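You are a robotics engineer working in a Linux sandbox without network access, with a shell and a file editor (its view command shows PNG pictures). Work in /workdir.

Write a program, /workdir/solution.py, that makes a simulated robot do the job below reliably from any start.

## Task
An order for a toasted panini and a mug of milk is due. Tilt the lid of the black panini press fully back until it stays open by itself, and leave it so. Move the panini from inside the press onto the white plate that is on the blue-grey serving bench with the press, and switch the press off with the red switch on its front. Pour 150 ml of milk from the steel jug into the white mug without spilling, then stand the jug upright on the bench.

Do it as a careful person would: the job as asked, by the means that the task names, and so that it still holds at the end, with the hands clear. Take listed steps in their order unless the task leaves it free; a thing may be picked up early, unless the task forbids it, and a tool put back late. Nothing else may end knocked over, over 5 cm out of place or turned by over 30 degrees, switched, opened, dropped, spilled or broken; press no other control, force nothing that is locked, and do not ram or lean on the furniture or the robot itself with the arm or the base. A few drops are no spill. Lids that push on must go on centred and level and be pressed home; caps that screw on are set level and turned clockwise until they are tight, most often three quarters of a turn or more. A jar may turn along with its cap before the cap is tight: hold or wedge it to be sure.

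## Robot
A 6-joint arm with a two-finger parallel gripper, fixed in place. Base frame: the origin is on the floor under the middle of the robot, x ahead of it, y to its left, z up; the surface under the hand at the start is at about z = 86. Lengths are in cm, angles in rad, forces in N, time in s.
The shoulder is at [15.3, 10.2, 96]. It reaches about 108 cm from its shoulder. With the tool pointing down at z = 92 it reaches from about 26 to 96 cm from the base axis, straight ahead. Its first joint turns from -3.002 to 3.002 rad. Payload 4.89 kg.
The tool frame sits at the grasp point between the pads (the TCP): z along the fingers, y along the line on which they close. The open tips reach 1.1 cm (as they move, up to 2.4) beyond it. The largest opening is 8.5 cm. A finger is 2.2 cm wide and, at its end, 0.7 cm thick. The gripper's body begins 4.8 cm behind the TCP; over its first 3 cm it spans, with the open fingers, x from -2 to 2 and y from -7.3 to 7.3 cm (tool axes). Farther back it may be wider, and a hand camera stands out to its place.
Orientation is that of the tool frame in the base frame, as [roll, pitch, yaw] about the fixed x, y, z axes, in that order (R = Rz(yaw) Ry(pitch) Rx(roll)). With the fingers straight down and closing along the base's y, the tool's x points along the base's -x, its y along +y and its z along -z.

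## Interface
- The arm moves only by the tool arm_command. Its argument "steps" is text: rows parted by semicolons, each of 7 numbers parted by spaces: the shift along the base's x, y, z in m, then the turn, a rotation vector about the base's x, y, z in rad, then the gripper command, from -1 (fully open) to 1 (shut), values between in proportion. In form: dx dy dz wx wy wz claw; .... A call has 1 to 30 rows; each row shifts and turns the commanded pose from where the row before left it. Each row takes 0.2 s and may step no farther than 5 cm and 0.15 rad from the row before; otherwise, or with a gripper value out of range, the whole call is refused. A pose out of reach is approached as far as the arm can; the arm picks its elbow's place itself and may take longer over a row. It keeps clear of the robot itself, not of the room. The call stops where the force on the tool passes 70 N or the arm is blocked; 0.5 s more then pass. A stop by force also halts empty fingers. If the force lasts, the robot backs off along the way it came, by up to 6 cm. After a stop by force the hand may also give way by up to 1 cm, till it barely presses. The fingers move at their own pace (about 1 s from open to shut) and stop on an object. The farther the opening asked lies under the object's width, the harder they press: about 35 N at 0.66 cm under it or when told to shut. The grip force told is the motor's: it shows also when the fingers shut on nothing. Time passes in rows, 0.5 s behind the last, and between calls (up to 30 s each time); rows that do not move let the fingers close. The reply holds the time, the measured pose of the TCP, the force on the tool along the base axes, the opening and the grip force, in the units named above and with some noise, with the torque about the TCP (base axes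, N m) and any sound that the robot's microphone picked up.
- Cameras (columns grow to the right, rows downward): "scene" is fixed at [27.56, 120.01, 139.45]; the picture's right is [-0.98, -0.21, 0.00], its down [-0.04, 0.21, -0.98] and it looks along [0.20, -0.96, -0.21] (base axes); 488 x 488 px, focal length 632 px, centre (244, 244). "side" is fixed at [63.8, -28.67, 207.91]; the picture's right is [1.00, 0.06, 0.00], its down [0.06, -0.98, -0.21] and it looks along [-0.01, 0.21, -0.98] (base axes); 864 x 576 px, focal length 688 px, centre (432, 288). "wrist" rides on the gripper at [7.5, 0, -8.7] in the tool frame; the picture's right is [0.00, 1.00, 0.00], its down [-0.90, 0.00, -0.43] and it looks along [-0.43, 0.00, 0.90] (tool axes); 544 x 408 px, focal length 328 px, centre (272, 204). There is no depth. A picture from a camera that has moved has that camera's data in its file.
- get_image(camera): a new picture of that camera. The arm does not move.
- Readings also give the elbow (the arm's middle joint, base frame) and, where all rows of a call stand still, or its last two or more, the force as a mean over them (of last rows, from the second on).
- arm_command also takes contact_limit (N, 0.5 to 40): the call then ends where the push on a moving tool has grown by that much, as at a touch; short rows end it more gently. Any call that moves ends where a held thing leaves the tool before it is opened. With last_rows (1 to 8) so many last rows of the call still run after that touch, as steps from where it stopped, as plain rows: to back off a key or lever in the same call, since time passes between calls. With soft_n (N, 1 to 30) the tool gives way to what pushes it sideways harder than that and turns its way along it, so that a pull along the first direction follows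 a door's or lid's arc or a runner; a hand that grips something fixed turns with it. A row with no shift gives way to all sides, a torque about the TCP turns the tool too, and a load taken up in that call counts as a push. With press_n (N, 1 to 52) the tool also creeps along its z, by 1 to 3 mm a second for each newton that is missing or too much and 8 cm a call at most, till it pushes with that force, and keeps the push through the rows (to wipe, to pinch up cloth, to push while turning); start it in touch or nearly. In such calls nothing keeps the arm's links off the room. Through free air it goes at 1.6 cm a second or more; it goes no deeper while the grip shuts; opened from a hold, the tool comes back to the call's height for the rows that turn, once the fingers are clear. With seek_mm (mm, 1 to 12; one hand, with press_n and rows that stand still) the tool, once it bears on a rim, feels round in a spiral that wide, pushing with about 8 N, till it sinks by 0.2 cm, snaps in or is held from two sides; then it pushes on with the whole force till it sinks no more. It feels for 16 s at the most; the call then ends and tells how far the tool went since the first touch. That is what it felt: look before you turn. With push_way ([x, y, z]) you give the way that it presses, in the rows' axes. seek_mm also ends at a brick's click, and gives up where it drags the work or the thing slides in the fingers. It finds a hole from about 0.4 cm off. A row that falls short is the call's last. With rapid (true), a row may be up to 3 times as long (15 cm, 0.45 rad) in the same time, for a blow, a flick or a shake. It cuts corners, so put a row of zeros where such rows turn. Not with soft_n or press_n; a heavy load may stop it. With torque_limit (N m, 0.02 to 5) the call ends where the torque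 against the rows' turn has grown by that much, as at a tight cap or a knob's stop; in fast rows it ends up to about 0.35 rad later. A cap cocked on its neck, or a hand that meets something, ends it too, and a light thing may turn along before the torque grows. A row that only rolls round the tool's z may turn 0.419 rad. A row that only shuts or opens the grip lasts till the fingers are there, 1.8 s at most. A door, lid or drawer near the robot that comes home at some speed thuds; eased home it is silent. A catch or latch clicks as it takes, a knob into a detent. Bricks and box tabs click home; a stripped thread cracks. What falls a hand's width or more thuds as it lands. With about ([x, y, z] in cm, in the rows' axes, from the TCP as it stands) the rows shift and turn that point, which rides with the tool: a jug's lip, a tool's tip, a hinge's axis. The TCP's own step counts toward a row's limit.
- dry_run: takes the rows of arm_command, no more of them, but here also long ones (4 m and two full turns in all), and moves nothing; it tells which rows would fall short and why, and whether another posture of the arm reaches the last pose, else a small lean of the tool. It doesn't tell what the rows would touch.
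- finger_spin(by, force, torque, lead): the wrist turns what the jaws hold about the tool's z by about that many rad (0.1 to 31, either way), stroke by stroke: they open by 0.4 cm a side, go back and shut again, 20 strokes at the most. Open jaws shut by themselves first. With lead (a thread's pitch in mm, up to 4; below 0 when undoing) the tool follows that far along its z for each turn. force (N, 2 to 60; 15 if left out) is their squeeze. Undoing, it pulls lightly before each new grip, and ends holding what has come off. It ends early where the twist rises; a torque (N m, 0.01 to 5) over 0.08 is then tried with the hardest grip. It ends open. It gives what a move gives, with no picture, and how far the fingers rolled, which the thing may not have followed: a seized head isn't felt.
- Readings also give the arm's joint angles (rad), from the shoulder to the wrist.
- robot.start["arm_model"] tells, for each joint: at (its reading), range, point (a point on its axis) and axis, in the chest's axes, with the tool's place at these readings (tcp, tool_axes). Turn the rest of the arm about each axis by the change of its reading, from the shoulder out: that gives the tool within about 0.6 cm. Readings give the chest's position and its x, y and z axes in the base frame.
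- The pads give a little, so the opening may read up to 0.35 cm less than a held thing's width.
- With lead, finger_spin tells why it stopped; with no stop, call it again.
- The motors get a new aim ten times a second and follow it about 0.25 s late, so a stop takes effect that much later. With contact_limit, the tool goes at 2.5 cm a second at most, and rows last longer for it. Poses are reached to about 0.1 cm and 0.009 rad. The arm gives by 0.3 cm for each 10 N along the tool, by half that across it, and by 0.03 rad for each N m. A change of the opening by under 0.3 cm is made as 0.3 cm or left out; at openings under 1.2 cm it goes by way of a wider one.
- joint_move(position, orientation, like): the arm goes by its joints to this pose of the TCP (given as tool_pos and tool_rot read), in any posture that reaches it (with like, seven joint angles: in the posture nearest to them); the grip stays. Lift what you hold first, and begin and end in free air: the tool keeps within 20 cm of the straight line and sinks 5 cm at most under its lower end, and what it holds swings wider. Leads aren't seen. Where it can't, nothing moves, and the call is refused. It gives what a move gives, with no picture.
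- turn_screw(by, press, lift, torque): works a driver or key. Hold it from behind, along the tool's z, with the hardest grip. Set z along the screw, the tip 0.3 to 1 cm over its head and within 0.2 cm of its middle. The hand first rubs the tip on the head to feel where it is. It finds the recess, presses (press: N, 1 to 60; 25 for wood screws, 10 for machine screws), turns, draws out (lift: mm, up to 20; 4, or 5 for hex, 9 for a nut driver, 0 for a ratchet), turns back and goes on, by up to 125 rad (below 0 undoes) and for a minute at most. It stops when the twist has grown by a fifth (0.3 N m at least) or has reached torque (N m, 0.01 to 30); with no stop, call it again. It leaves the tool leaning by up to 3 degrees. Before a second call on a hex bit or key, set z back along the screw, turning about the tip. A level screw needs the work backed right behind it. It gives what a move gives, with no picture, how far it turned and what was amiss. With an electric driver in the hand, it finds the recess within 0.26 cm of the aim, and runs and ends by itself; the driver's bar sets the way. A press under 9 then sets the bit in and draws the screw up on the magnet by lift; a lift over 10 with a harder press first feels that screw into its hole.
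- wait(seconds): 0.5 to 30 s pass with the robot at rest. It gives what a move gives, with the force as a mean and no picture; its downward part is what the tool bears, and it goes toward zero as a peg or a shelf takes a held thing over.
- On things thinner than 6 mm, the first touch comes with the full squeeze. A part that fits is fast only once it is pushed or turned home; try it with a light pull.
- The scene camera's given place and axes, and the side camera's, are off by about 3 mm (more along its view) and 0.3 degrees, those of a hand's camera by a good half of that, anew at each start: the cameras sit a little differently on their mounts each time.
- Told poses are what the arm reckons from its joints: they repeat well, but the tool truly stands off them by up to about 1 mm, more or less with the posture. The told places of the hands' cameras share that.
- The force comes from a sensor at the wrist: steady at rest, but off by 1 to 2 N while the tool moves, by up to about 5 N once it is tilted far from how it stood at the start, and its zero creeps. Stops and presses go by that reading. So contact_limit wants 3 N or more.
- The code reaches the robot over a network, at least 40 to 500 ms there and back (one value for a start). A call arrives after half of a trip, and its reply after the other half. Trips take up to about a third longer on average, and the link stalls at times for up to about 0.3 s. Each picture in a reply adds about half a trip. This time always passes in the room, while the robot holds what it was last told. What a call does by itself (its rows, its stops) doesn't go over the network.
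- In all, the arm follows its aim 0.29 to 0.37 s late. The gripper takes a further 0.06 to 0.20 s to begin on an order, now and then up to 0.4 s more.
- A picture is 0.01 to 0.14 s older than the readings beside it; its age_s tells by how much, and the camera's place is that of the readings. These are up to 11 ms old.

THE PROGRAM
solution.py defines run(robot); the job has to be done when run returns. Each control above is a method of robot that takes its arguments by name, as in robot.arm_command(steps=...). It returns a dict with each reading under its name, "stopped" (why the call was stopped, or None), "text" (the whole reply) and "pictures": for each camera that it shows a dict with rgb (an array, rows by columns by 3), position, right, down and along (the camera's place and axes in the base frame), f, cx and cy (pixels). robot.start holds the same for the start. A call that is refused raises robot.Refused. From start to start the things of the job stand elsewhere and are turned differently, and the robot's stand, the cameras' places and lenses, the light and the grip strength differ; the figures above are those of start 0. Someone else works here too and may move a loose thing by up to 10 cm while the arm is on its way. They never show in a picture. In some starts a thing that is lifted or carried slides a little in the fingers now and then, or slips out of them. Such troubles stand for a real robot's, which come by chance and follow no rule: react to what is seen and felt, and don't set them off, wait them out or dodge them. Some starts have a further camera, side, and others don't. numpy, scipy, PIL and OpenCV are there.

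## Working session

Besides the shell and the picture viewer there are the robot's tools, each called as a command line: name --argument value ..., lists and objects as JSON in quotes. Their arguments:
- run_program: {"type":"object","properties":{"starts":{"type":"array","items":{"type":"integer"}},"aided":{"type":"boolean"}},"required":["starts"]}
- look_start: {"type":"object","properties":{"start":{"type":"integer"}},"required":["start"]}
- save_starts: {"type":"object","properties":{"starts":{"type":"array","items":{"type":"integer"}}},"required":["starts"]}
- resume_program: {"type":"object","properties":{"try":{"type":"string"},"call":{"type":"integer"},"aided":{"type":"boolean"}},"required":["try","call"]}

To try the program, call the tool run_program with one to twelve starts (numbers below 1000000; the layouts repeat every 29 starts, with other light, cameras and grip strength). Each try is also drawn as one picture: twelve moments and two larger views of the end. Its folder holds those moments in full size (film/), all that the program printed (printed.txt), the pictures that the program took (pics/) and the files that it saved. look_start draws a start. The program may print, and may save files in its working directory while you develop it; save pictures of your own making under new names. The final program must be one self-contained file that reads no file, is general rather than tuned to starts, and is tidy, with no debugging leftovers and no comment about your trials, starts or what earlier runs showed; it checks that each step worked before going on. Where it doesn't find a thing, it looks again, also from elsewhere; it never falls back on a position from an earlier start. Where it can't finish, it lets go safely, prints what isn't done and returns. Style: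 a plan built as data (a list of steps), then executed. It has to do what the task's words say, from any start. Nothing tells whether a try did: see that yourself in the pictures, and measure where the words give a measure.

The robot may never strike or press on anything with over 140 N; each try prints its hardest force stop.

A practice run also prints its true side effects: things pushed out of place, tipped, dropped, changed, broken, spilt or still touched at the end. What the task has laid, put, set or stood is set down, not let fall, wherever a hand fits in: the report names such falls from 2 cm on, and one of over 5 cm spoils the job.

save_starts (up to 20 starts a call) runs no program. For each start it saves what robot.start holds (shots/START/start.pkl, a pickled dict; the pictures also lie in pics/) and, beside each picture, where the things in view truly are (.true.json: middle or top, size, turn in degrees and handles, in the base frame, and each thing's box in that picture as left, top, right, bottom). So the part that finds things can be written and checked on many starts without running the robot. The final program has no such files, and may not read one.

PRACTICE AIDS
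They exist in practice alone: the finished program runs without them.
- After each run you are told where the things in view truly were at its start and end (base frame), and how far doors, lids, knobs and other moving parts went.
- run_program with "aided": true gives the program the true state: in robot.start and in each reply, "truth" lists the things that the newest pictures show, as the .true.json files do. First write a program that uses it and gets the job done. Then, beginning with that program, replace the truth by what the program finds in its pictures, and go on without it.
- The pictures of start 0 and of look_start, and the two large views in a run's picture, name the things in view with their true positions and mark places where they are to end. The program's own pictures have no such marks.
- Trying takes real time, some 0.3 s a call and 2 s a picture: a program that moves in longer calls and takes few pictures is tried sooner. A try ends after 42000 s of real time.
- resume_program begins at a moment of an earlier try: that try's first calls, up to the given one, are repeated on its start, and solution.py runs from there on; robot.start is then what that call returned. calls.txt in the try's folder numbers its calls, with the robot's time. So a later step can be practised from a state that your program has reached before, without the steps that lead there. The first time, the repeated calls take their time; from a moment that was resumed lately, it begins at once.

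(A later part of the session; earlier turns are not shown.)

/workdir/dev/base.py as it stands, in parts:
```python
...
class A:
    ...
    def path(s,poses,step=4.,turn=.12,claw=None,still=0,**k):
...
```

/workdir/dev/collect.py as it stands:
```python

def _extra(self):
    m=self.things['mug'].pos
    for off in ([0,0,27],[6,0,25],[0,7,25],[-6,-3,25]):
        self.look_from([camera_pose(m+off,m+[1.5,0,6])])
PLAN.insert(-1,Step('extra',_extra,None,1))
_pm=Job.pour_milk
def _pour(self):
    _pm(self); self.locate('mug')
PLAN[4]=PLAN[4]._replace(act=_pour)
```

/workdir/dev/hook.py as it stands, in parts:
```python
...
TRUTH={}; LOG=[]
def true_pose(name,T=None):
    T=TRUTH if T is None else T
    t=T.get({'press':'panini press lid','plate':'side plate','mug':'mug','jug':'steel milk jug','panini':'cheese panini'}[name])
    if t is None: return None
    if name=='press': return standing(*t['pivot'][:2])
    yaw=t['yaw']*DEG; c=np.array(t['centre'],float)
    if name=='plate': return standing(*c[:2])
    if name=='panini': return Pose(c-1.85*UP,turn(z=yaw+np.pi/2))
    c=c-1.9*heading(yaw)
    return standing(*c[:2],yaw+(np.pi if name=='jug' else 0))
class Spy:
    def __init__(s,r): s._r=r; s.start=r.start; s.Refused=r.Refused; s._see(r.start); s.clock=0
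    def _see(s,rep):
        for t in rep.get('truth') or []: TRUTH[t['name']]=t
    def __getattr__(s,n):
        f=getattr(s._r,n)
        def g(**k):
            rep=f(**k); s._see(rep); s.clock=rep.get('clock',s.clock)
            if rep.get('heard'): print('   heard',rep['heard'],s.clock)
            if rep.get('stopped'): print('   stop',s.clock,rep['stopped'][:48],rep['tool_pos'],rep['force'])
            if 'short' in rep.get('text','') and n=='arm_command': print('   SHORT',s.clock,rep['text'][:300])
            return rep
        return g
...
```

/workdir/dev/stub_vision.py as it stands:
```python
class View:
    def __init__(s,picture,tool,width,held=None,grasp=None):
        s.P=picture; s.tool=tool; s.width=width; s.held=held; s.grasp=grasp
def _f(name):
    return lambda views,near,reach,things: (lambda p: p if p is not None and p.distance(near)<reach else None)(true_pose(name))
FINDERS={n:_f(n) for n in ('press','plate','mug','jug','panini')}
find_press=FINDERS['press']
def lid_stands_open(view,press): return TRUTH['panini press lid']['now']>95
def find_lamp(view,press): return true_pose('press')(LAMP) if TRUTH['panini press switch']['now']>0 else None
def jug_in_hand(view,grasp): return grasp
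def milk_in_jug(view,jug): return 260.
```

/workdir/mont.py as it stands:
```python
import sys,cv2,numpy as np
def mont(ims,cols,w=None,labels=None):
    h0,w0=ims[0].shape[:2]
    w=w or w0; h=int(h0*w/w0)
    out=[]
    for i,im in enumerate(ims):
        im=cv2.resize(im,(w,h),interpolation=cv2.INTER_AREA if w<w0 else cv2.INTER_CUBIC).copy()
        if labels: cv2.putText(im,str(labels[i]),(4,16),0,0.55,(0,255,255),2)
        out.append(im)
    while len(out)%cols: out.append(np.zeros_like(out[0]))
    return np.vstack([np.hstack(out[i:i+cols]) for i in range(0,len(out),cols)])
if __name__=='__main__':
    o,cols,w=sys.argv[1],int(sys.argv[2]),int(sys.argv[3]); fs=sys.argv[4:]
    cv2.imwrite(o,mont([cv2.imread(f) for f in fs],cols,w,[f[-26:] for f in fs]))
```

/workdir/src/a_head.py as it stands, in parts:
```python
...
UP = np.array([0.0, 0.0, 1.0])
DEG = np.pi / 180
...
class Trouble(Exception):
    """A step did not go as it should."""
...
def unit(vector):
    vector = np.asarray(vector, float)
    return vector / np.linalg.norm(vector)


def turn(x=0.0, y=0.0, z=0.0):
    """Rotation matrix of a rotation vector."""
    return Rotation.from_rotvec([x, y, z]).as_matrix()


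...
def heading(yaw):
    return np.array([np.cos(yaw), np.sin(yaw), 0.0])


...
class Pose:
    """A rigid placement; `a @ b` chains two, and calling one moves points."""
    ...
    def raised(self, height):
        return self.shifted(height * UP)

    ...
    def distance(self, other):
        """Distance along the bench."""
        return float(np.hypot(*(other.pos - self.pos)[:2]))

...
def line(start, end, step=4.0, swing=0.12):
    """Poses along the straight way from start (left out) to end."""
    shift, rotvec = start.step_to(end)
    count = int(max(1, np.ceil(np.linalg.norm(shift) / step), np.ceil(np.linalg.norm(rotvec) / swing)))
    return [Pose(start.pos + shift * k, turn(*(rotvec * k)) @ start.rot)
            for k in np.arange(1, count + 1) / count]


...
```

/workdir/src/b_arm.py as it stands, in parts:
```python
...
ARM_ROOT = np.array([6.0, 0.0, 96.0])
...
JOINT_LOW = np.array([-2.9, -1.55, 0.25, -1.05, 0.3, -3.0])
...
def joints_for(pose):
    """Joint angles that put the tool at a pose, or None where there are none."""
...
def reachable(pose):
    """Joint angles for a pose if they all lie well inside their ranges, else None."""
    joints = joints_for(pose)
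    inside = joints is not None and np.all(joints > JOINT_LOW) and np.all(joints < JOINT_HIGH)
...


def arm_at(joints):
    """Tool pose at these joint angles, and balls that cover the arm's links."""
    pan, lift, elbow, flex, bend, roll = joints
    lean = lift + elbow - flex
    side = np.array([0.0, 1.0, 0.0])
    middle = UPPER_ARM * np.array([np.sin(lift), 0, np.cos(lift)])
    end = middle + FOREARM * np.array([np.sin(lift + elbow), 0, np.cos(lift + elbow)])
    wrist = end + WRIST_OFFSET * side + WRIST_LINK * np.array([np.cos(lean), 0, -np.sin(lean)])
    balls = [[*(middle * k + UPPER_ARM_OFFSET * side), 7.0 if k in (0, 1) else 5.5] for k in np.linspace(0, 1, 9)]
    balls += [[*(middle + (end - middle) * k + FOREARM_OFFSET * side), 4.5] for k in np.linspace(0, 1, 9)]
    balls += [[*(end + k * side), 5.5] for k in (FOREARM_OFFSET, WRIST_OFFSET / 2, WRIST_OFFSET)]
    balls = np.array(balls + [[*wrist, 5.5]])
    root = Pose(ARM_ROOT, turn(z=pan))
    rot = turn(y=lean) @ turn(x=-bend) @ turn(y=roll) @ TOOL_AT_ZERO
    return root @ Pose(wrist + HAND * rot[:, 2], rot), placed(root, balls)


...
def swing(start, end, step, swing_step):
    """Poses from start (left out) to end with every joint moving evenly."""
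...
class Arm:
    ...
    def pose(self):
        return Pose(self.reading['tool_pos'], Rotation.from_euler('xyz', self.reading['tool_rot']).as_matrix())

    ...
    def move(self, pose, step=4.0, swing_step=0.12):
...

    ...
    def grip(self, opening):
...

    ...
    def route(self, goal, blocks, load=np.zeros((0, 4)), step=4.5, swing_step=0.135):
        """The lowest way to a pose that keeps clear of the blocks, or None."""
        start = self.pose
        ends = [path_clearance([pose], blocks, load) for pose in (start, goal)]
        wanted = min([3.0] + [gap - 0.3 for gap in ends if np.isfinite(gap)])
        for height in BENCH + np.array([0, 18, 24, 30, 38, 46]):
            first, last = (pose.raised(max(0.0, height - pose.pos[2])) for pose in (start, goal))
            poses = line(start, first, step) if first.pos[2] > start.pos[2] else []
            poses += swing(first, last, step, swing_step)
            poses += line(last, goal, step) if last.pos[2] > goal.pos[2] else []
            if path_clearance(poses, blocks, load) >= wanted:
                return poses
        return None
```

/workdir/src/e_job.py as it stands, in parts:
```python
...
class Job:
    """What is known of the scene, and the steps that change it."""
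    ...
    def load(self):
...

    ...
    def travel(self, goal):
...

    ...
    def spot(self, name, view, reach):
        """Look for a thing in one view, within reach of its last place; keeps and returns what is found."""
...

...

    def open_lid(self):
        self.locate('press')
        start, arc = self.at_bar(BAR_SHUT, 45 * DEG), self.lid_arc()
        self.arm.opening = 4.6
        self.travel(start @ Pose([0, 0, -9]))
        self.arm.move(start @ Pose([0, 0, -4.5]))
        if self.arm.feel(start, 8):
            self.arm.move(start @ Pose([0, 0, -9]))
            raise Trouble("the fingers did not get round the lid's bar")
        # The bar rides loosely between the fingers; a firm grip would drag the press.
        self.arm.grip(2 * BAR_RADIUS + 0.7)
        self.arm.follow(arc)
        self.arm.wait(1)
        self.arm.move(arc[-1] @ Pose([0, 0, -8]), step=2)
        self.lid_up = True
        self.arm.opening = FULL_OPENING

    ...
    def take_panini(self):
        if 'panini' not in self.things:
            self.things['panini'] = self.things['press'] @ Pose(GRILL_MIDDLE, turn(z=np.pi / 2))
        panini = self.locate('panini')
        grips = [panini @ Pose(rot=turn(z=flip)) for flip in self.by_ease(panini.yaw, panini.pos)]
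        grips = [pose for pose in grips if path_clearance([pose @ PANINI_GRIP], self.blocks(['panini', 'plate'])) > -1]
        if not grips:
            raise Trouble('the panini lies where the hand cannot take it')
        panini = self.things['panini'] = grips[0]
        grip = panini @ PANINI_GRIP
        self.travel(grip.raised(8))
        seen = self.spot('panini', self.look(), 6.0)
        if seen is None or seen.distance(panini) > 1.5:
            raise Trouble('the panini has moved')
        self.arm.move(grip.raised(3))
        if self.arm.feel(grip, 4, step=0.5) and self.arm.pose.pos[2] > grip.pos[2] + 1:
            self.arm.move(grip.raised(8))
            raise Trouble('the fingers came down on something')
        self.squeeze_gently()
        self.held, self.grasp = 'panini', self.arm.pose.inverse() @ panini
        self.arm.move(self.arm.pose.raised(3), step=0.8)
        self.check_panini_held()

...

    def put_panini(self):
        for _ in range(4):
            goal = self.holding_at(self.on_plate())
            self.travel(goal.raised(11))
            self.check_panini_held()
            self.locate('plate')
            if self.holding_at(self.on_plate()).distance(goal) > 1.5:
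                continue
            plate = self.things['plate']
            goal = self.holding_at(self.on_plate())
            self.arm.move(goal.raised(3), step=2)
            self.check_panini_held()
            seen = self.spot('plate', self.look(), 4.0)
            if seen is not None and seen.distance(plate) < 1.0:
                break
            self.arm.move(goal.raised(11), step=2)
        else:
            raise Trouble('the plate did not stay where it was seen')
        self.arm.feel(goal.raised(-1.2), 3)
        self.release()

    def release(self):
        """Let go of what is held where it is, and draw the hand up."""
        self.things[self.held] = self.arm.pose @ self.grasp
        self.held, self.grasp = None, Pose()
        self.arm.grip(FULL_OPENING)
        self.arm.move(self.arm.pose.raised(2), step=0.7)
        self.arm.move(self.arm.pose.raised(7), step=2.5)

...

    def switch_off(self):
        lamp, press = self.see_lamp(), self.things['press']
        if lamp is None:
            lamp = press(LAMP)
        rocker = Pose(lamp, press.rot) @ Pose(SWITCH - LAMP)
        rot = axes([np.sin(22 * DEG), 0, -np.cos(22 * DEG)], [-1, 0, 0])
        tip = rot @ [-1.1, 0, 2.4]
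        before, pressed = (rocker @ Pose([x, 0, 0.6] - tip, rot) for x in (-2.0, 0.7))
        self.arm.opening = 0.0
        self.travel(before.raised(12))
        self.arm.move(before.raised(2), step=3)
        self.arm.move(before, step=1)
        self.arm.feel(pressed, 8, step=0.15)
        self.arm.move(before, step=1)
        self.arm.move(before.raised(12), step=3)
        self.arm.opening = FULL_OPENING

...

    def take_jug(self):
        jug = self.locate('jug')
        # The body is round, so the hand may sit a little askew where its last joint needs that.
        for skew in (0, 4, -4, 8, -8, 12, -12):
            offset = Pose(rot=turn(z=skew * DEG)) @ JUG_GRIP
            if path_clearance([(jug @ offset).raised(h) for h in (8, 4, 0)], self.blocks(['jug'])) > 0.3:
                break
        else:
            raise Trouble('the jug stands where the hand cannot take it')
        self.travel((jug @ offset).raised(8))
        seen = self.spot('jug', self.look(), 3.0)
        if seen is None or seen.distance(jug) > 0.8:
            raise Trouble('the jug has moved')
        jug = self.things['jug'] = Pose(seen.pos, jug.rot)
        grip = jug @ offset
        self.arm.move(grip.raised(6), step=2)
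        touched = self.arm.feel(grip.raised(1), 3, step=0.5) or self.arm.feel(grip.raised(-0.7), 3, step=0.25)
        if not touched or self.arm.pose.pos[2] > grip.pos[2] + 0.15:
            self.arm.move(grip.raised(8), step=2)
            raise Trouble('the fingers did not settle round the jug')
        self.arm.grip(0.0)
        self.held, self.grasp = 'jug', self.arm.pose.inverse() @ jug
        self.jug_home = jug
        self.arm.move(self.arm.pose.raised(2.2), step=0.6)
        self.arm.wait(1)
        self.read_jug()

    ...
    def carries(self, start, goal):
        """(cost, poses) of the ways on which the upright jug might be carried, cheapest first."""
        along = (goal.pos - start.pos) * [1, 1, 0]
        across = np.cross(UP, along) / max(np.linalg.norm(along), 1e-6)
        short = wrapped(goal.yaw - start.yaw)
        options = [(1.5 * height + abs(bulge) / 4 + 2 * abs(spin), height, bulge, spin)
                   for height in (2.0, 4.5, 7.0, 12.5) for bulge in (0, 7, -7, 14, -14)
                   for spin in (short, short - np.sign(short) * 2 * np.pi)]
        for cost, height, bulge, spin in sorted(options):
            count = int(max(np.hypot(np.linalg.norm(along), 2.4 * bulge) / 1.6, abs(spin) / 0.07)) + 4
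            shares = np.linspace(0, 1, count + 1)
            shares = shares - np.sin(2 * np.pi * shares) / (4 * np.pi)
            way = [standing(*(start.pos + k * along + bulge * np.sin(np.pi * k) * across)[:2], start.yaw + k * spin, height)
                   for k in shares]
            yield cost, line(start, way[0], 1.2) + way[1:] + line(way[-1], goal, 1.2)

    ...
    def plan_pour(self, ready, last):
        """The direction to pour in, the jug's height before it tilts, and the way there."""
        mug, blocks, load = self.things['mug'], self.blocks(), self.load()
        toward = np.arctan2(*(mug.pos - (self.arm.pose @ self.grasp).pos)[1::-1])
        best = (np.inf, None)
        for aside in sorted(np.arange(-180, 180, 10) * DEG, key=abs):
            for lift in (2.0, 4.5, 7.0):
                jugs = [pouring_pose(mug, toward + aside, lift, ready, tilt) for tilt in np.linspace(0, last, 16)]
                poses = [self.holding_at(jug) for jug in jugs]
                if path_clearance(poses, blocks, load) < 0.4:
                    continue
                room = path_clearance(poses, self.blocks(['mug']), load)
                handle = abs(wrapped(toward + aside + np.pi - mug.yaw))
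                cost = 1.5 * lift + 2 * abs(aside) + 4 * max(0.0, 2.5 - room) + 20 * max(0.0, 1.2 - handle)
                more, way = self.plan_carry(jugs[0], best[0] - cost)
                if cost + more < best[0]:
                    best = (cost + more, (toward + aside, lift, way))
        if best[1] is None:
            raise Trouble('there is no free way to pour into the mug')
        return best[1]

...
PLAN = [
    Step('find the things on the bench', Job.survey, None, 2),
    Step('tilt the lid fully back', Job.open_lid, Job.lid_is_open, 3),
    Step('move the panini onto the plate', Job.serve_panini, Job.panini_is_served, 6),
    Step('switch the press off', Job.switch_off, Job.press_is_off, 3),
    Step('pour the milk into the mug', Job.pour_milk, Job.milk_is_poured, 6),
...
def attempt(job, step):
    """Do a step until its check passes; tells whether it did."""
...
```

```bash
cd /workdir; cat >> dev/collect.py <<'E'
def tilt_that_leaves(ml): return (50 if ml>200 else 76)*DEG
E
cat > dev/mock.py <<'E'
import pickle,sys,time,copy,io,contextlib
import numpy as np
src=''.join(open(f).read() for f in ['src/a_head.py','src/b_arm.py','src/c_milk.py','dev/stub_vision.py','src/e_job.py'])
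exec(src)
exec(open('dev/hook.py').read().split('class Spy')[0])
def tilt_that_leaves(ml): return (50 if ml>200 else LAST)*DEG
LAST=84
S=pickle.load(open('dev/layouts.pkl','rb'))
class Mock:
    class Refused(Exception): pass
    def __init__(s,n):
        st=pickle.load(open(f'shots/{n}/start.pkl','rb')); s.pose=Pose(st['tool_pos'],Rotation.from_euler('xyz',st['tool_rot']).as_matrix()); s.w=8.5; s.t=0; s.n=0; s.pics=0; s.start=s.rep(); s.q=joints_for(s.pose); s.job=None
    def rep(s,stop=None):
        return dict(tool_pos=s.pose.pos,tool_rot=Rotation.from_matrix(s.pose.rot).as_euler('xyz'),width=max(s.w,7.75) if s.w<1 and s.pose.pos[0]<68 else s.w,grip_force=6 if s.w<6.2 else 0,stopped=stop,clock=s.t,force=[0,0,0])
    def arm_command(s,steps,contact_limit=None):
        s.n+=1; s.t+=1; who=sys._getframe(3).f_code.co_name
        for r in steps.split(';'):
            r=np.array(r.split(),float); assert np.linalg.norm(r[:3])<=.05 and np.linalg.norm(r[3:6])<=.15
            s.pose=Pose(s.pose.pos+100*r[:3],turn(*r[3:6])@s.pose.rot); s.w=(1-r[6])*4.25; s.t+=.2
            q=joints_for(s.pose); assert q is not None,who
            if np.abs(q-s.q).max()>.5 or reachable(s.pose) is None: print('JOINT',who,q.round(2),s.q.round(2))
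            s.q=q
            if contact_limit and who=='take_jug' and s.pose.pos[2]<92.95: return s.rep('touch')
            if contact_limit and who=='put_panini' and s.pose.pos[2]<90.2:
                p=s.pose@s.job.grasp; TRUTH['cheese panini'].update(centre=p.pos+1.85*UP,yaw=p.yaw/DEG-90); return s.rep('touch')
            if contact_limit and who=='switch_off': TRUTH['panini press switch']['now']=-7
            if contact_limit and who=='open_lid': TRUTH['panini press lid']['now']=100
        return s.rep()
    def wait(s,seconds): s.t+=seconds; return s.rep()
    def get_image(s,camera): s.pics+=1; return dict(pictures={'wrist':None})
pp=Job.plan_pour
def plan_pour(s,*a):
    t=time.time(); r=pp(s,*a); print('az',round(r[0]/DEG),'lift',r[1],'n',len(r[2]),'h',round(max((p@s.grasp).pos[2] for p in r[2])-86,1),'t',round(time.time()-t,1),end=' | '); return r
Job.plan_pour=plan_pour
la=Job.lid_arc
def lid_arc(s):
    r=la(s); print('arc',len(r),end=' | '); return r
Job.lid_arc=lid_arc
rng=np.random.default_rng(int(sys.argv[1]) if len(sys.argv)>1 else 0)
for n in range(29):
    TRUTH.clear(); TRUTH.update(copy.deepcopy(S[n]))
    if len(sys.argv)>1:
        nm=['mug','steel milk jug','side plate'][rng.integers(3)]; k={'mug':'mug','steel milk jug':'jug','side plate':'plate'}[nm]; c0=np.array(TRUTH[nm]['centre']); px=TRUTH['panini press lid']['pivot']
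        for _ in range(100):
            TRUTH[nm]['centre']=c0+10*heading(rng.uniform(0,7)); P=true_pose(k); rad={'mug':7,'jug':7,'plate':10}
            if all(P.distance(true_pose(o))>rad[k]+rad[o] for o in rad if o!=k) and px[0]-73.3+rad[k]-2<P.pos[0]<px[0]-44-rad[k]+2 and P.pos[1]<px[1]+39: break
        print(k,end=' ')
    m=Mock(n); job=Job(m); m.job=job; print(n,end=': ')
    for st in PLAN:
        if not attempt(job,st): print('FAILED',st.what); break
    print('time',round(m.t),'calls',m.n,'pics',m.pics)
E
time python3 dev/mock.py 2>&1 | cut -c1-220
```

```text
0: arc 48 | az -160 lift 2.0 n 26 h 2.0 t 0.5 | time 171 calls 59 pics 25
1: arc 48 | az 16 lift 2.0 n 19 h 2.0 t 0.7 | time 177 calls 59 pics 25
2: arc 48 | az 10 lift 2.0 n 41 h 2.0 t 0.6 | time 182 calls 61 pics 25
3: arc 48 | az -103 lift 2.0 n 48 h 2.0 t 0.6 | time 189 calls 61 pics 25
4: arc 43 | move the panini onto the plate: there is no free way to [ 93. -12. 102.]
move the panini onto the plate: there is no free way to [ 93. -12. 102.]
move the panini onto the plate: there is no free way to [ 93. -12. 102.]
move the panini onto the plate: there is no free way to [ 93. -12. 102.]
move the panini onto the plate: there is no free way to [ 93. -12. 102.]
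move the panini onto the plate: there is no free way to [ 93. -12. 102.]
FAILED move the panini onto the plate
time 80 calls 25 pics 18
5: arc 48 | az -115 lift 2.0 n 15 h 2.0 t 0.6 | time 170 calls 59 pics 25
6: arc 48 | az -98 lift 2.0 n 49 h 2.0 t 0.7 | time 198 calls 63 pics 25
7: arc 48 | az -77 lift 2.0 n 13 h 2.0 t 0.6 | time 175 calls 59 pics 25
8: arc 48 | az -119 lift 2.0 n 12 h 2.0 t 0.5 | time 178 calls 60 pics 25
9: arc 48 | az -125 lift 2.0 n 39 h 2.0 t 0.6 | time 185 calls 61 pics 25
10: arc 48 | az -82 lift 2.0 n 20 h 2.0 t 0.7 | time 178 calls 59 pics 25
11: arc 48 | az 12 lift 2.0 n 25 h 2.0 t 0.7 | time 180 calls 59 pics 25
12: arc 48 | az -75 lift 2.0 n 34 h 2.0 t 0.6 | time 179 calls 61 pics 25
13: arc 48 | az -76 lift 2.0 n 14 h 2.0 t 0.6 | time 170 calls 59 pics 25
14: arc 48 | az -84 lift 2.0 n 59 h 2.0 t 0.6 | time 194 calls 61 pics 25
15: arc 48 | az -65 lift 2.0 n 18 h 2.0 t 0.6 | time 176 calls 59 pics 25
16: arc 48 | az -99 lift 2.0 n 22 h 2.0 t 0.5 | time 181 calls 59 pics 25
17: arc 48 | az -66 lift 2.0 n 55 h 2.0 t 0.6 | time 191 calls 61 pics 25
18: arc 48 | az -2 lift 2.0 n 24 h 2.0 t 0.7 | time 189 calls 61 pics 25
19: arc 48 | az 10 lift 2.0 n 30 h 2.0 t 0.7 | time 176 calls 59 pics 25
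20: arc 48 | az -75 lift 2.0 n 16 h 2.0 t 0.6 | time 172 calls 59 pics 25
21: arc 43 | move the panini onto the plate: there is no free way to [ 93.  -7. 102.]
move the panini onto the plate: there is no free way to [ 93.  -7. 102.]
move the panini onto the plate: there is no free way to [ 93.  -7. 102.]
move the panini onto the plate: there is no free way to [ 93.  -7. 102.]
move the panini onto the plate: there is no free way to [ 93.  -7. 102.]
move the panini onto the plate: there is no free way to [ 93.  -7. 102.]
FAILED move the panini onto the plate
time 79 calls 25 pics 18
22: arc 43 | move the panini onto the plate: there is no free way to [ 93.  -7. 102.]
move the panini onto the plate: there is no free way to [ 93.  -7. 102.]
move the panini onto the plate: there is no free way to [ 93.  -7. 102.]
move the panini onto the plate: there is no free way to [ 93.  -7. 102.]
move the panini onto the plate: there is no free way to [ 93.  -7. 102.]
move the panini onto the plate: there is no free way to [ 93.  -7. 102.]
FAILED move the panini onto the plate
time 80 calls 25 pics 18
23: arc 48 | az -95 lift 2.0 n 34 h 2.0 t 0.6 | time 185 calls 61 pics 25
24: arc 48 | az 21 lift 2.0 n 63 h 2.0 t 0.8 | time 194 calls 63 pics 25
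25: arc 48 | az -144 lift 2.0 n 36 h 2.0 t 0.7 | time 189 calls 61 pics 25
26: arc 48 | az -97 lift 2.0 n 47 h 2.0 t 0.6 | time 190 calls 61 pics 25
27: arc 48 | az -55 lift 2.0 n 19 h 2.0 t 0.6 | time 175 calls 59 pics 25
28: arc 48 | az -128 lift 2.0 n 28 h 2.0 t 0.6 | time 177 calls 59 pics 25
real	0m24.267s
user	0m24.352s
sys	0m0.084s
```

```bash
cd /workdir; python3 - <<'E'
import re
p='src/b_arm.py'; s=open(p).read()
s=s.replace('''def arm_at(joints):''','''def within_reach(pose):
    """The pose, with the tool leaned outward just as far as the arm needs to reach it."""
    outward = np.cross(unit((pose.pos - ARM_ROOT) * [1, 1, 0]), UP)
    for lean in np.arange(0, 25, 3) * DEG:
        leaned = Pose(pose.pos, turn(*(lean * outward)) @ pose.rot)
        joints = joints_for(leaned)
        if joints is not None and joints[2] > JOINT_LOW[2] + 0.1:
            return leaned
    return pose


def arm_at(joints):''')
s=s.replace('''            first, last = (pose.raised(max(0.0, height - pose.pos[2])) for pose in (start, goal))
            poses = line(start, first, step) if first.pos[2] > start.pos[2] else []
            poses += swing(first, last, step, swing_step)
            poses += line(last, goal, step) if last.pos[2] > goal.pos[2] else []
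''','''            first, last = (within_reach(pose.raised(height - pose.pos[2])) if height > pose.pos[2] else pose
                           for pose in (start, goal))
            poses = [] if first is start else line(start, first, step, swing_step)
            poses += swing(first, last, step, swing_step)
            poses += [] if last is goal else line(last, goal, step, swing_step)
''')
open(p,'w').write(s)
p='src/e_job.py'; s=open(p).read()
s=s.replace("self.travel(grip.raised(8))\n        seen = self.spot('panini'","self.travel(within_reach(grip.raised(8)))\n        seen = self.spot('panini'")
s=s.replace("""            self.arm.move(grip.raised(8))
            raise Trouble('the fingers came down""","""            self.arm.move(within_reach(grip.raised(8)))
            raise Trouble('the fingers came down""")
s=s.replace("""        self.arm.move(self.arm.pose.raised(7), step=2.5)""","""        self.arm.move(within_reach(self.arm.pose.raised(7)), step=2.5)""")
s=s.replace("""        options = [(1.5 * height + abs(bulge) / 4 + 2 * abs(spin), height, bulge, spin)
""","""        options = [(1.5 * height + abs(bulge) / 4 + max(0.0, -bulge * across[0]) / 2 + 2 * abs(spin), height, bulge, spin)
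""")
s=s.replace("""                cost = 1.5 * lift + 2 * abs(aside) + 4 * max(0.0, 2.5 - room) + 20 * max(0.0, 1.2 - handle)
""","""                overhang = max(0.0, min(mug.pos[0], self.jug_home.pos[0]) - jugs[0].pos[0])
                cost = 1.5 * lift + 2 * abs(aside) + overhang + 4 * max(0.0, 2.5 - room) + 20 * max(0.0, 1.2 - handle)
""")
open(p,'w').write(s)
E
python3 dev/mock.py 2>&1 | cut -c1-150; for k in 1 2; do python3 dev/mock.py $k 2>&1 | cut -c1-150 | grep -v "lift 2.0 n [0-9]* h 2.0 t [0-9.]* | time"; done
```

```text
0: arc 48 | az -160 lift 2.0 n 26 h 2.0 t 0.5 | time 171 calls 59 pics 25
1: arc 48 | az 16 lift 2.0 n 19 h 2.0 t 0.7 | time 177 calls 59 pics 25
2: arc 48 | az 10 lift 2.0 n 41 h 2.0 t 0.6 | time 182 calls 61 pics 25
3: arc 48 | az -103 lift 2.0 n 48 h 2.0 t 0.6 | time 189 calls 61 pics 25
4: arc 43 | az -76 lift 2.0 n 60 h 2.0 t 0.6 | time 195 calls 61 pics 25
5: arc 48 | az -115 lift 2.0 n 15 h 2.0 t 0.6 | time 170 calls 59 pics 25
6: arc 48 | az -98 lift 2.0 n 49 h 2.0 t 0.6 | time 198 calls 63 pics 25
7: arc 48 | az -77 lift 2.0 n 13 h 2.0 t 0.5 | time 175 calls 59 pics 25
8: arc 48 | az -119 lift 2.0 n 12 h 2.0 t 0.5 | time 178 calls 60 pics 25
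9: arc 48 | az -125 lift 2.0 n 39 h 2.0 t 0.6 | time 185 calls 61 pics 25
10: arc 48 | az -92 lift 2.0 n 22 h 2.0 t 0.7 | time 178 calls 59 pics 25
11: arc 48 | az -108 lift 2.0 n 60 h 2.0 t 0.6 | time 196 calls 61 pics 25
12: arc 48 | az -75 lift 2.0 n 34 h 2.0 t 0.6 | time 179 calls 61 pics 25
13: arc 48 | az -76 lift 2.0 n 14 h 2.0 t 0.6 | time 170 calls 59 pics 25
14: arc 48 | az -84 lift 2.0 n 59 h 2.0 t 0.6 | time 194 calls 61 pics 25
15: arc 48 | az -65 lift 2.0 n 18 h 2.0 t 0.6 | time 176 calls 59 pics 25
16: arc 48 | az -99 lift 2.0 n 22 h 2.0 t 0.5 | time 181 calls 59 pics 25
17: arc 48 | az -66 lift 2.0 n 55 h 2.0 t 0.6 | time 191 calls 61 pics 25
18: arc 48 | az -72 lift 2.0 n 73 h 2.0 t 0.7 | time 213 calls 65 pics 25
19: arc 48 | az 10 lift 2.0 n 30 h 2.0 t 0.7 | time 176 calls 59 pics 25
20: arc 48 | az -75 lift 2.0 n 16 h 2.0 t 0.6 | time 172 calls 59 pics 25
21: arc 43 | az -72 lift 2.0 n 19 h 2.0 t 0.5 | time 171 calls 59 pics 25
22: arc 43 | az -116 lift 2.0 n 22 h 2.0 t 0.7 | time 172 calls 59 pics 25
23: arc 48 | az -95 lift 2.0 n 34 h 2.0 t 0.6 | time 185 calls 61 pics 25
24: arc 48 | az 21 lift 2.0 n 63 h 2.0 t 0.8 | time 194 calls 63 pics 25
25: arc 48 | az -144 lift 2.0 n 36 h 2.0 t 0.6 | time 189 calls 61 pics 25
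26: arc 48 | az -97 lift 2.0 n 47 h 2.0 t 0.6 | time 190 calls 61 pics 25
27: arc 48 | az -55 lift 2.0 n 19 h 2.0 t 0.6 | time 175 calls 59 pics 25
28: arc 48 | az -128 lift 2.0 n 28 h 2.0 t 0.6 | time 177 calls 59 pics 25
plate 18: arc 48 | az -232 lift 2.0 n 36 h 4.5 t 0.7 | time 187 calls 61 pics 25
```

```bash
cd /workdir; cat src/a_head.py src/b_arm.py src/c_milk.py dev/stub_vision.py src/e_job.py dev/hook.py dev/collect.py > solution.py
```

```text
(no output)
```

run_program --starts '[1,4,23,28]' --aided true

```text
start 1: the program ran to its end; ended at 217 s after 124 calls; force stops 0; side effects: none; picture: runs/014_start1/film.png
truly, at the start (base frame, cm): panini press lid middle [90.4, -7.0, 97.9], turned to 11.5 degrees (shut 0.0, open 100.0); cheese panini middle [88.0, -7.0, 93.6], turned 0.0 degrees; side plate middle [38.5, -29.1, 87.0], turned -95.0 degrees; panini press switch middle [77.9, -18.0, 88.7], turned to 7.0 degrees (shut -7.0, open 7.0); steel milk jug middle [38.9, 15.4, 91.5], turned -145.0 degrees; mug middle [50.5, -0.5, 90.7], turned 57.0 degrees; serving bench top [70.0, -58.3, 86.0], turned -90.0 degrees
truly, at the end (base frame, cm): panini press lid middle [107.8, -7.0, 106.1], turned to 100.0 degrees (shut 0.0, open 100.0); cheese panini middle [38.5, -29.1, 89.7], turned 0.0 degrees; side plate middle [38.5, -29.1, 87.0], turned -95.0 degrees; panini press switch middle [77.9, -18.0, 88.8], turned to -7.0 degrees (shut -7.0, open 7.0); steel milk jug middle [39.1, 15.4, 91.5], turned -145.0 degrees; mug middle [50.5, -0.5, 90.7], turned 57.0 degrees; serving bench top [70.0, -58.3, 86.0], turned -90.0 degrees; tongs middle [64.0, -8.6, 87.5], turned -90.0 degrees
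truly, parts that move: panini press lid turns from 0 (shut) to 100 (open) degrees: 11.5 at the start, 11.5 to 100 on the way, 100 at the end; panini press switch turns from -7 (shut) to 7 (open) degrees: 7 at the start, -7 to 7 on the way, -7 at the end
done: find the things on the bench
done: tilt the lid fully back
   squeeze_gently 57.4 (np.float64(6.05), 6.24, 6.2)
   check_panini_held 58.9 (6.24, 5.8, [0.5, 0.6, -2.4])
   check_panini_held 65.3 (6.24, 6.8, [0.9, 0.8, -1.7])
   check_panini_held 68.3 (6.24, 6.9, [0.7, 0.3, -2.5])
   stop 71.2 stopped in row 10: the force on the tool changed [38.54, -29.04, 90.95] [0.6, -0.3, -2.2]
done: move the panini onto the plate
   stop 94.7 stopped in row 15: the force on the tool changed [75.72, -17.96, 91.14] [-0.8, 0.7, -0.7]
not yet done: switch the press off
   stop 108.2 stopped in row 16: the force on the tool changed [75.73, -17.93, 91.12] [-1.2, 0.6, -0.1]
not yet done: switch the press off
   heard click 121.6
   stop 121.6 stopped in row 16: the force on the tool changed [75.74, -18.0, 91.19] [0.2, -0.4, -0.6]
done: switch the press off
   stop 142.4 stopped in row 7: the force on the tool changed  [40.5, 16.5, 92.79] [0.5, 0.2, 0.4]
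   read_jug 147.6 (7.76, 35.3, 'milk', 260.0, 0.0, array([ 0.04, -0.07,  7.23]))
   plan_pour 147.6 (16, 2.0, 19, np.float64(2.0))
   read_jug 186.8 (7.76, 34.6, 'milk', 260.0, 0.0, array([ 0.04, -0.07,  7.23]))
done: pour the milk into the mug
   stop 198.6 stopped in row 11: the force on the tool changed [40.58, 16.49, 93.25] [1.0, -0.2, -2.3]
done: stand the jug on the bench
done: extra
done: take the hand clear

start 4: the program ran to its end; ended at 219 s after 117 calls; force stops 0; side effects: none; picture: runs/014_start4/film.png
truly, at the start (base frame, cm): panini press lid middle [95.4, -12.0, 97.9], turned to 11.5 degrees (shut 0.0, open 100.0); cheese panini middle [93.0, -12.0, 93.6], turned 0.0 degrees; side plate middle [40.6, -35.0, 87.0], turned 91.0 degrees; panini press switch middle [82.9, -23.0, 88.7], turned to 7.0 degrees (shut -7.0, open 7.0); steel milk jug middle [54.3, 13.8, 91.5], turned -113.0 degrees; mug middle [58.4, -32.5, 90.7], turned -80.0 degrees; serving bench top [75.0, -63.3, 86.0], turned -90.0 degrees
truly, at the end (base frame, cm): panini press lid middle [112.8, -12.0, 106.1], turned to 100.0 degrees (shut 0.0, open 100.0); cheese panini middle [40.6, -35.0, 89.7], turned 0.0 degrees; side plate middle [40.6, -35.0, 87.0], turned 91.0 degrees; panini press switch middle [82.9, -23.0, 88.8], turned to -7.0 degrees (shut -7.0, open 7.0); steel milk jug middle [54.4, 14.0, 91.5], turned -113.0 degrees; mug middle [58.4, -32.5, 90.7], turned -80.0 degrees; serving bench top [75.0, -63.3, 86.0], turned -90.0 degrees; tongs middle [69.0, -13.6, 87.5], turned -90.0 degrees
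truly, parts that move: panini press lid turns from 0 (shut) to 100 (open) degrees: 11.5 at the start, 11.5 to 100 on the way, 100 at the end; panini press switch turns from -7 (shut) to 7 (open) degrees: 7 at the start, -7 to 7 on the way, -7 at the end; spray bottle trigger turns from 0 (shut) to 20 (open) degrees: -0 at the start, -0 to -0 on the way, -0 at the end
done: find the things on the bench
done: tilt the lid fully back
   squeeze_gently 56.2 (np.float64(6.05), 6.24, 5.0)
   check_panini_held 57.8 (6.24, 5.0, [0.4, 0.1, -2.3])
   check_panini_held 64.3 (6.24, 5.3, [-0.2, 0.3, -2.0])
   check_panini_held 67.1 (6.24, 5.3, [0.5, 0.3, -1.9])
   stop 70.4 stopped in row 13: the force on the tool changed [40.62, -35.07, 90.13] [-0.2, 0.2, -1.7]
done: move the panini onto the plate
   stop 92.5 stopped in row 16: the force on the tool changed [80.72, -22.97, 91.07] [-1.3, -0.7, -1.0]
not yet done: switch the press off
   heard click 105.5
   stop 105.5 stopped in row 15: the force on the tool changed [80.79, -22.95, 91.08] [-0.8, -0.4, -0.8]
done: switch the press off
   stop 126.4 stopped in row 7: the force on the tool changed  [55.02, 15.54, 92.84] [0.0, 0.6, -0.4]
   read_jug 131.7 (7.76, 38.0, 'milk', 260.0, 0.0, array([-0.06, -0.01,  7.18]))
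   plan_pour 131.7 (-76, 2.0, 60, np.float64(2.0))
   read_jug 179.1 (7.76, 37.1, 'milk', 260.0, 0.0, array([-0.06, -0.01,  7.18]))
done: pour the milk into the mug
   stop 200.1 stopped in row 11: the force on the tool changed [55.05, 15.58, 93.25] [0.0, 0.5, -3.1]
done: stand the jug on the bench
done: extra
done: take the hand clear

start 23: the program ran to its end; ended at 205 s after 116 calls; force stops 0; side effects: none; picture: runs/014_start23/film.png
truly, at the start (base frame, cm): panini press lid middle [90.4, -7.0, 97.9], turned to 11.5 degrees (shut 0.0, open 100.0); cheese panini middle [88.0, -7.0, 93.6], turned 0.0 degrees; side plate middle [38.1, -28.3, 87.0], turned -129.0 degrees; panini press switch middle [77.9, -18.0, 88.7], turned to 7.0 degrees (shut -7.0, open 7.0); steel milk jug middle [37.8, 26.2, 91.5], turned -161.0 degrees; mug middle [36.3, -1.6, 90.7], turned -119.0 degrees; serving bench top [70.0, -58.3, 86.0], turned -90.0 degrees
truly, at the end (base frame, cm): panini press lid middle [107.8, -7.0, 106.1], turned to 100.0 degrees (shut 0.0, open 100.0); cheese panini middle [38.1, -28.3, 89.7], turned -30.0 degrees; side plate middle [38.1, -28.3, 87.0], turned -129.0 degrees; panini press switch middle [77.9, -18.0, 88.8], turned to -7.0 degrees (shut -7.0, open 7.0); steel milk jug middle [38.0, 26.2, 91.5], turned -160.0 degrees; mug middle [36.3, -1.6, 90.7], turned -119.0 degrees; serving bench top [70.0, -58.3, 86.0], turned -90.0 degrees; tongs middle [64.0, -8.6, 87.5], turned -90.0 degrees
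truly, parts that move: panini press lid turns from 0 (shut) to 100 (open) degrees: 11.5 at the start, 11.5 to 100 on the way, 100 at the end; panini press switch turns from -7 (shut) to 7 (open) degrees: 7 at the start, -7 to 7 on the way, -7 at the end
done: find the things on the bench
done: tilt the lid fully back
   squeeze_gently 55.4 (np.float64(6.05), 6.23, 5.1)
   check_panini_held 56.9 (6.23, 6.0, [0.9, 0.1, -2.9])
   check_panini_held 63.2 (6.23, 6.4, [0.8, 0.2, -2.3])
   check_panini_held 65.9 (6.23, 6.1, [0.6, 0.5, -2.2])
   stop 68.6 stopped in row 10: the force on the tool changed [38.07, -28.32, 90.83] [0.5, 0.0, -1.5]
done: move the panini onto the plate
   stop 89.7 stopped in row 15: the force on the tool changed [75.72, -17.9, 91.06] [-0.8, 0.4, 0.2]
not yet done: switch the press off
   heard click 103.2
   stop 103.2 stopped in row 16: the force on the tool changed [75.75, -17.91, 91.14] [0.3, 0.8, 0.7]
done: switch the press off
   stop 125.1 stopped in row 7: the force on the tool changed  [39.62, 26.82, 92.72] [0.7, 0.9, 1.1]
   read_jug 130.1 (7.68, 33.9, 'milk', 260.0, 0.0, array([ 0.03, -0.01,  7.31]))
   plan_pour 130.1 (-95, 2.0, 34, np.float64(2.0))
   read_jug 171.6 (7.68, 33.3, 'milk', 260.0, 0.0, array([ 0.03, -0.01,  7.31]))
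done: pour the milk into the mug
   stop 186.3 stopped in row 11: the force on the tool changed [39.7, 26.8, 93.36] [0.3, 0.5, -1.2]
done: stand the jug on the bench
done: extra
done: take the hand clear

start 28: the program ran to its end; ended at 201 s after 106 calls; force stops 0; side effects: none; picture: runs/014_start28/film.png
truly, at the start (base frame, cm): panini press lid middle [90.4, -7.0, 97.9], turned to 11.5 degrees (shut 0.0, open 100.0); cheese panini middle [88.0, -7.0, 93.6], turned 0.0 degrees; side plate middle [37.5, -30.8, 87.0], turned -6.0 degrees; panini press switch middle [77.9, -18.0, 88.7], turned to 7.0 degrees (shut -7.0, open 7.0); steel milk jug middle [48.0, 21.7, 91.5], turned -39.0 degrees; mug middle [42.8, 5.5, 90.7], turned -135.0 degrees; serving bench top [70.0, -58.3, 86.0], turned -90.0 degrees
truly, at the end (base frame, cm): panini press lid middle [107.8, -7.0, 106.1], turned to 100.0 degrees (shut 0.0, open 100.0); cheese panini middle [37.6, -31.2, 89.7], turned 0.0 degrees; side plate middle [37.5, -30.8, 87.0], turned -6.0 degrees; panini press switch middle [77.9, -18.0, 88.8], turned to -7.0 degrees (shut -7.0, open 7.0); steel milk jug middle [48.1, 21.8, 91.5], turned -40.0 degrees; mug middle [42.8, 5.5, 90.7], turned -135.0 degrees; serving bench top [70.0, -58.3, 86.0], turned -90.0 degrees; tongs middle [64.0, -8.6, 87.5], turned -90.0 degrees
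truly, parts that move: panini press lid turns from 0 (shut) to 100 (open) degrees: 11.5 at the start, 11.5 to 100 on the way, 100 at the end; panini press switch turns from -7 (shut) to 7 (open) degrees: 7 at the start, -7 to 7 on the way, -7 at the end
done: find the things on the bench
done: tilt the lid fully back
   squeeze_gently 60.9 (np.float64(6.05), 6.24, 6.0)
   check_panini_held 62.5 (6.24, 6.5, [-0.9, 0.1, -1.8])
   check_panini_held 69.3 (6.24, 6.9, [-0.3, 0.2, -1.4])
   check_panini_held 72.5 (6.24, 6.9, [-0.9, -0.1, -1.2])
   stop 75.7 stopped in row 12: the force on the tool changed [37.55, -30.88, 90.69] [-0.8, -0.4, -1.2]
done: move the panini onto the plate
   heard click 98.5
   stop 98.5 stopped in row 17: the force on the tool changed [75.85, -17.99, 91.14] [-1.6, -1.6, 0.5]
done: switch the press off
   stop 118.5 stopped in row 7: the force on the tool changed  [46.52, 22.85, 92.83] [-0.7, 0.5, 1.5]
   read_jug 124.4 (7.76, 35.1, 'milk', 260.0, 0.0, array([-0.14, -0.01,  7.18]))
   plan_pour 124.4 (-98, 2.0, 36, np.float64(2.0))
   read_jug 168.6 (7.76, 33.9, 'milk', 260.0, 0.0, array([-0.14, -0.01,  7.18]))
done: pour the milk into the mug
   stop 184.8 stopped in row 11: the force on the tool changed [46.77, 22.9, 93.21] [-1.0, -0.6, -2.0]
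done: stand the jug on the bench
done: extra
done: take the hand clear
```

```bash
cd /workdir; cat > dev/logs.py <<'E'
import pickle,cv2,numpy as np,sys
sys.path.insert(0,'/workdir')
from mont import mont
def load(run):
    out=[]
    with open(f'/workdir/runs/{run}/log.pkl','rb') as f:
        while True:
            try: out.append(pickle.load(f))
            except EOFError: break
    return out[0] if isinstance(out[0],list) else out
if __name__=='__main__':
    import re
    runs=sys.argv[1].split(','); sel=sys.argv[2]; cols=int(sys.argv[3]); w=int(sys.argv[4]); ims=[]; lab=[]
    for r in runs:
        L=load(r)
        idx=eval(sel) if sel[0] in '[r' and not sel.startswith('read') else [i for i,l in enumerate(L) if re.search(sel,l['tag'])]
        for i in idx: ims.append(L[i]['P']['rgb'][...,::-1]); lab.append(f"{r[9:]}:{i} {L[i]['tag'][:30]}")
    cv2.imwrite('/workdir/view/'+(sys.argv[5] if len(sys.argv)>5 else 'a')+'.png',mont(ims,cols,w,lab))
E
python3 dev/logs.py 014_start4 . 6 300
```

```text
(no output)
```

View /workdir/view/a.png

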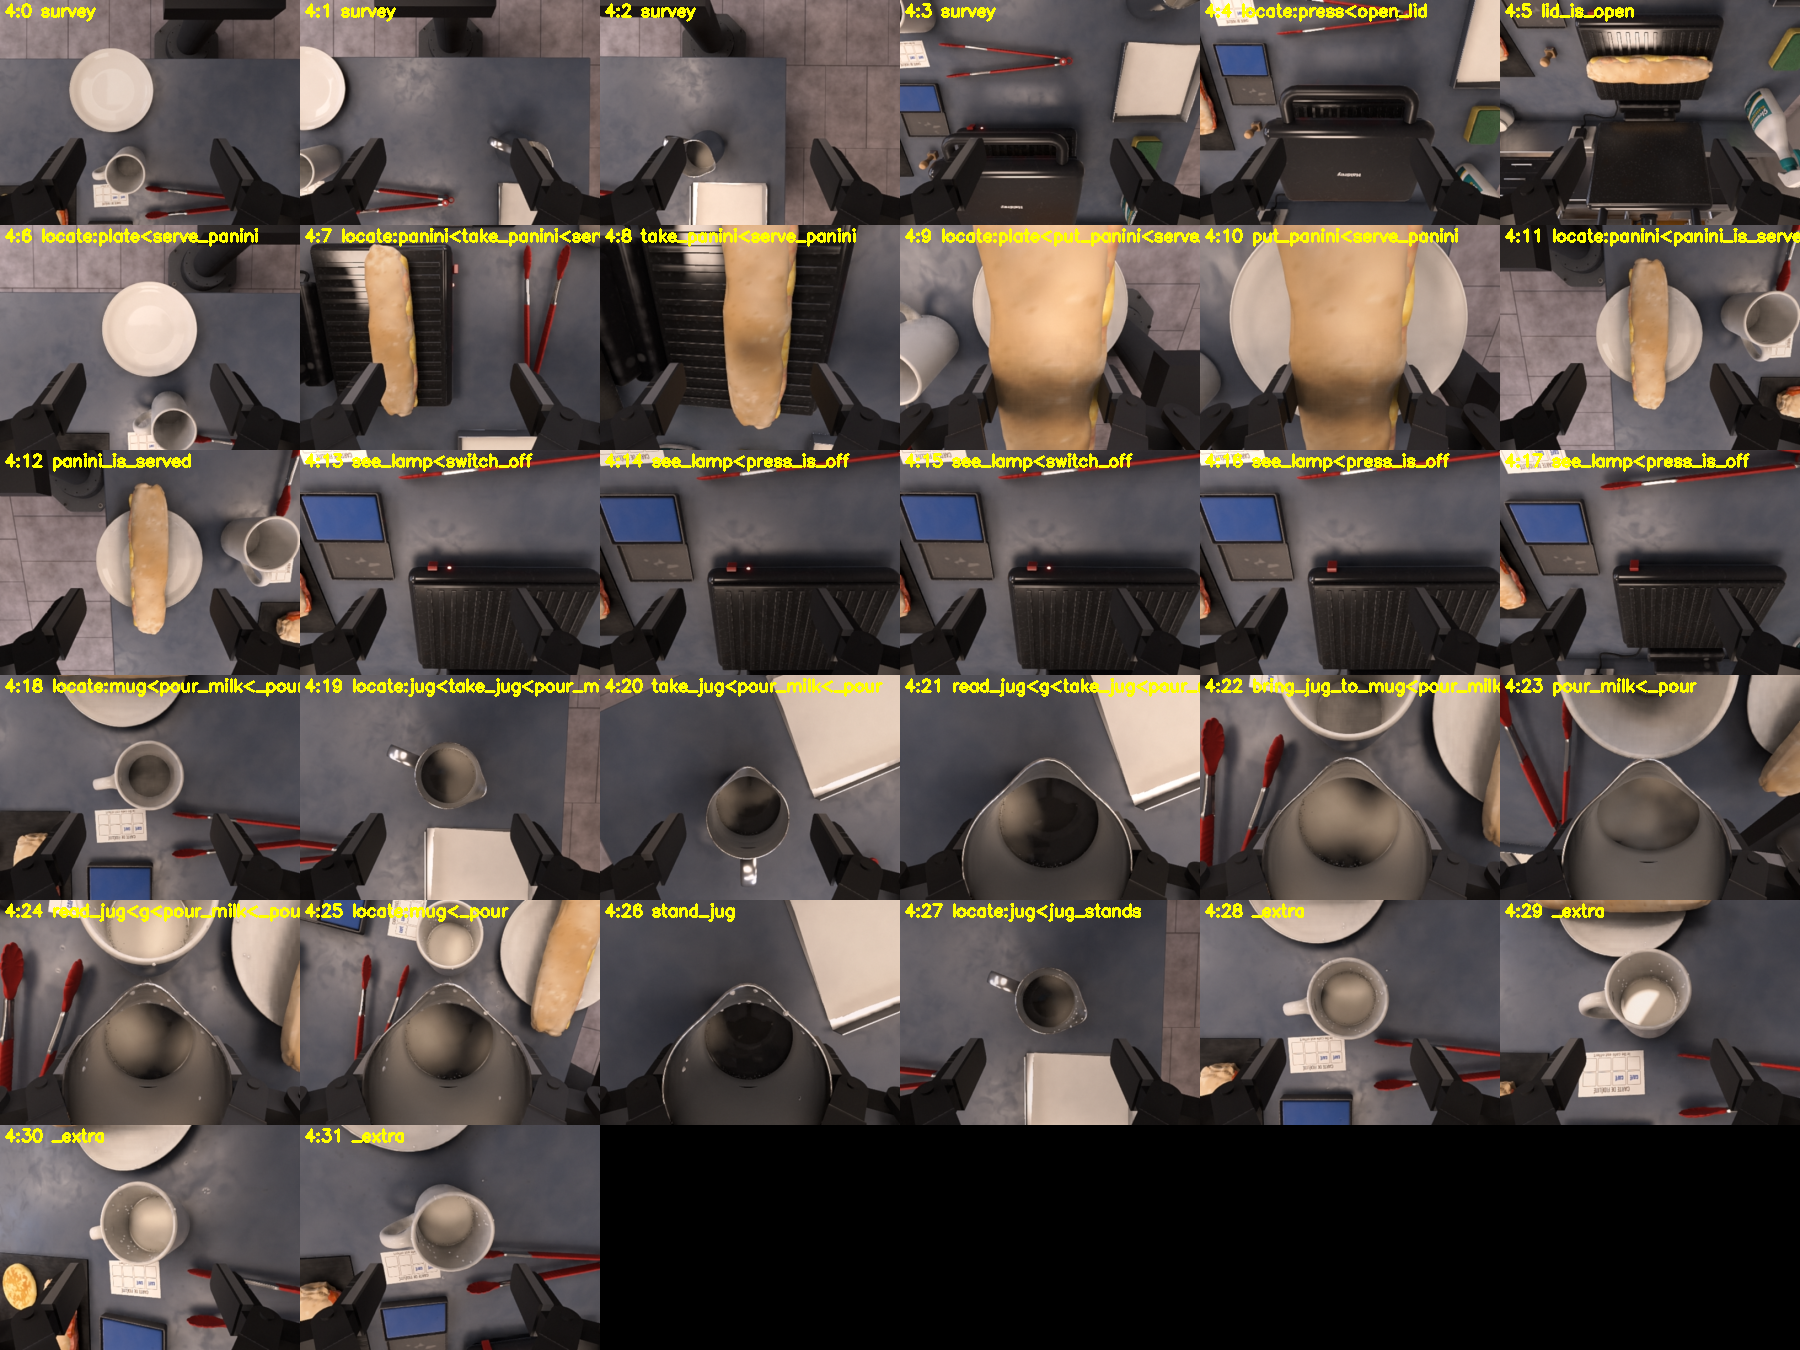

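```bash
cd /workdir; python3 dev/logs.py 014_start1,014_start4,014_start23,014_start28 'lid_is_open|read_jug' 3 544
```

```text
(no output)
```

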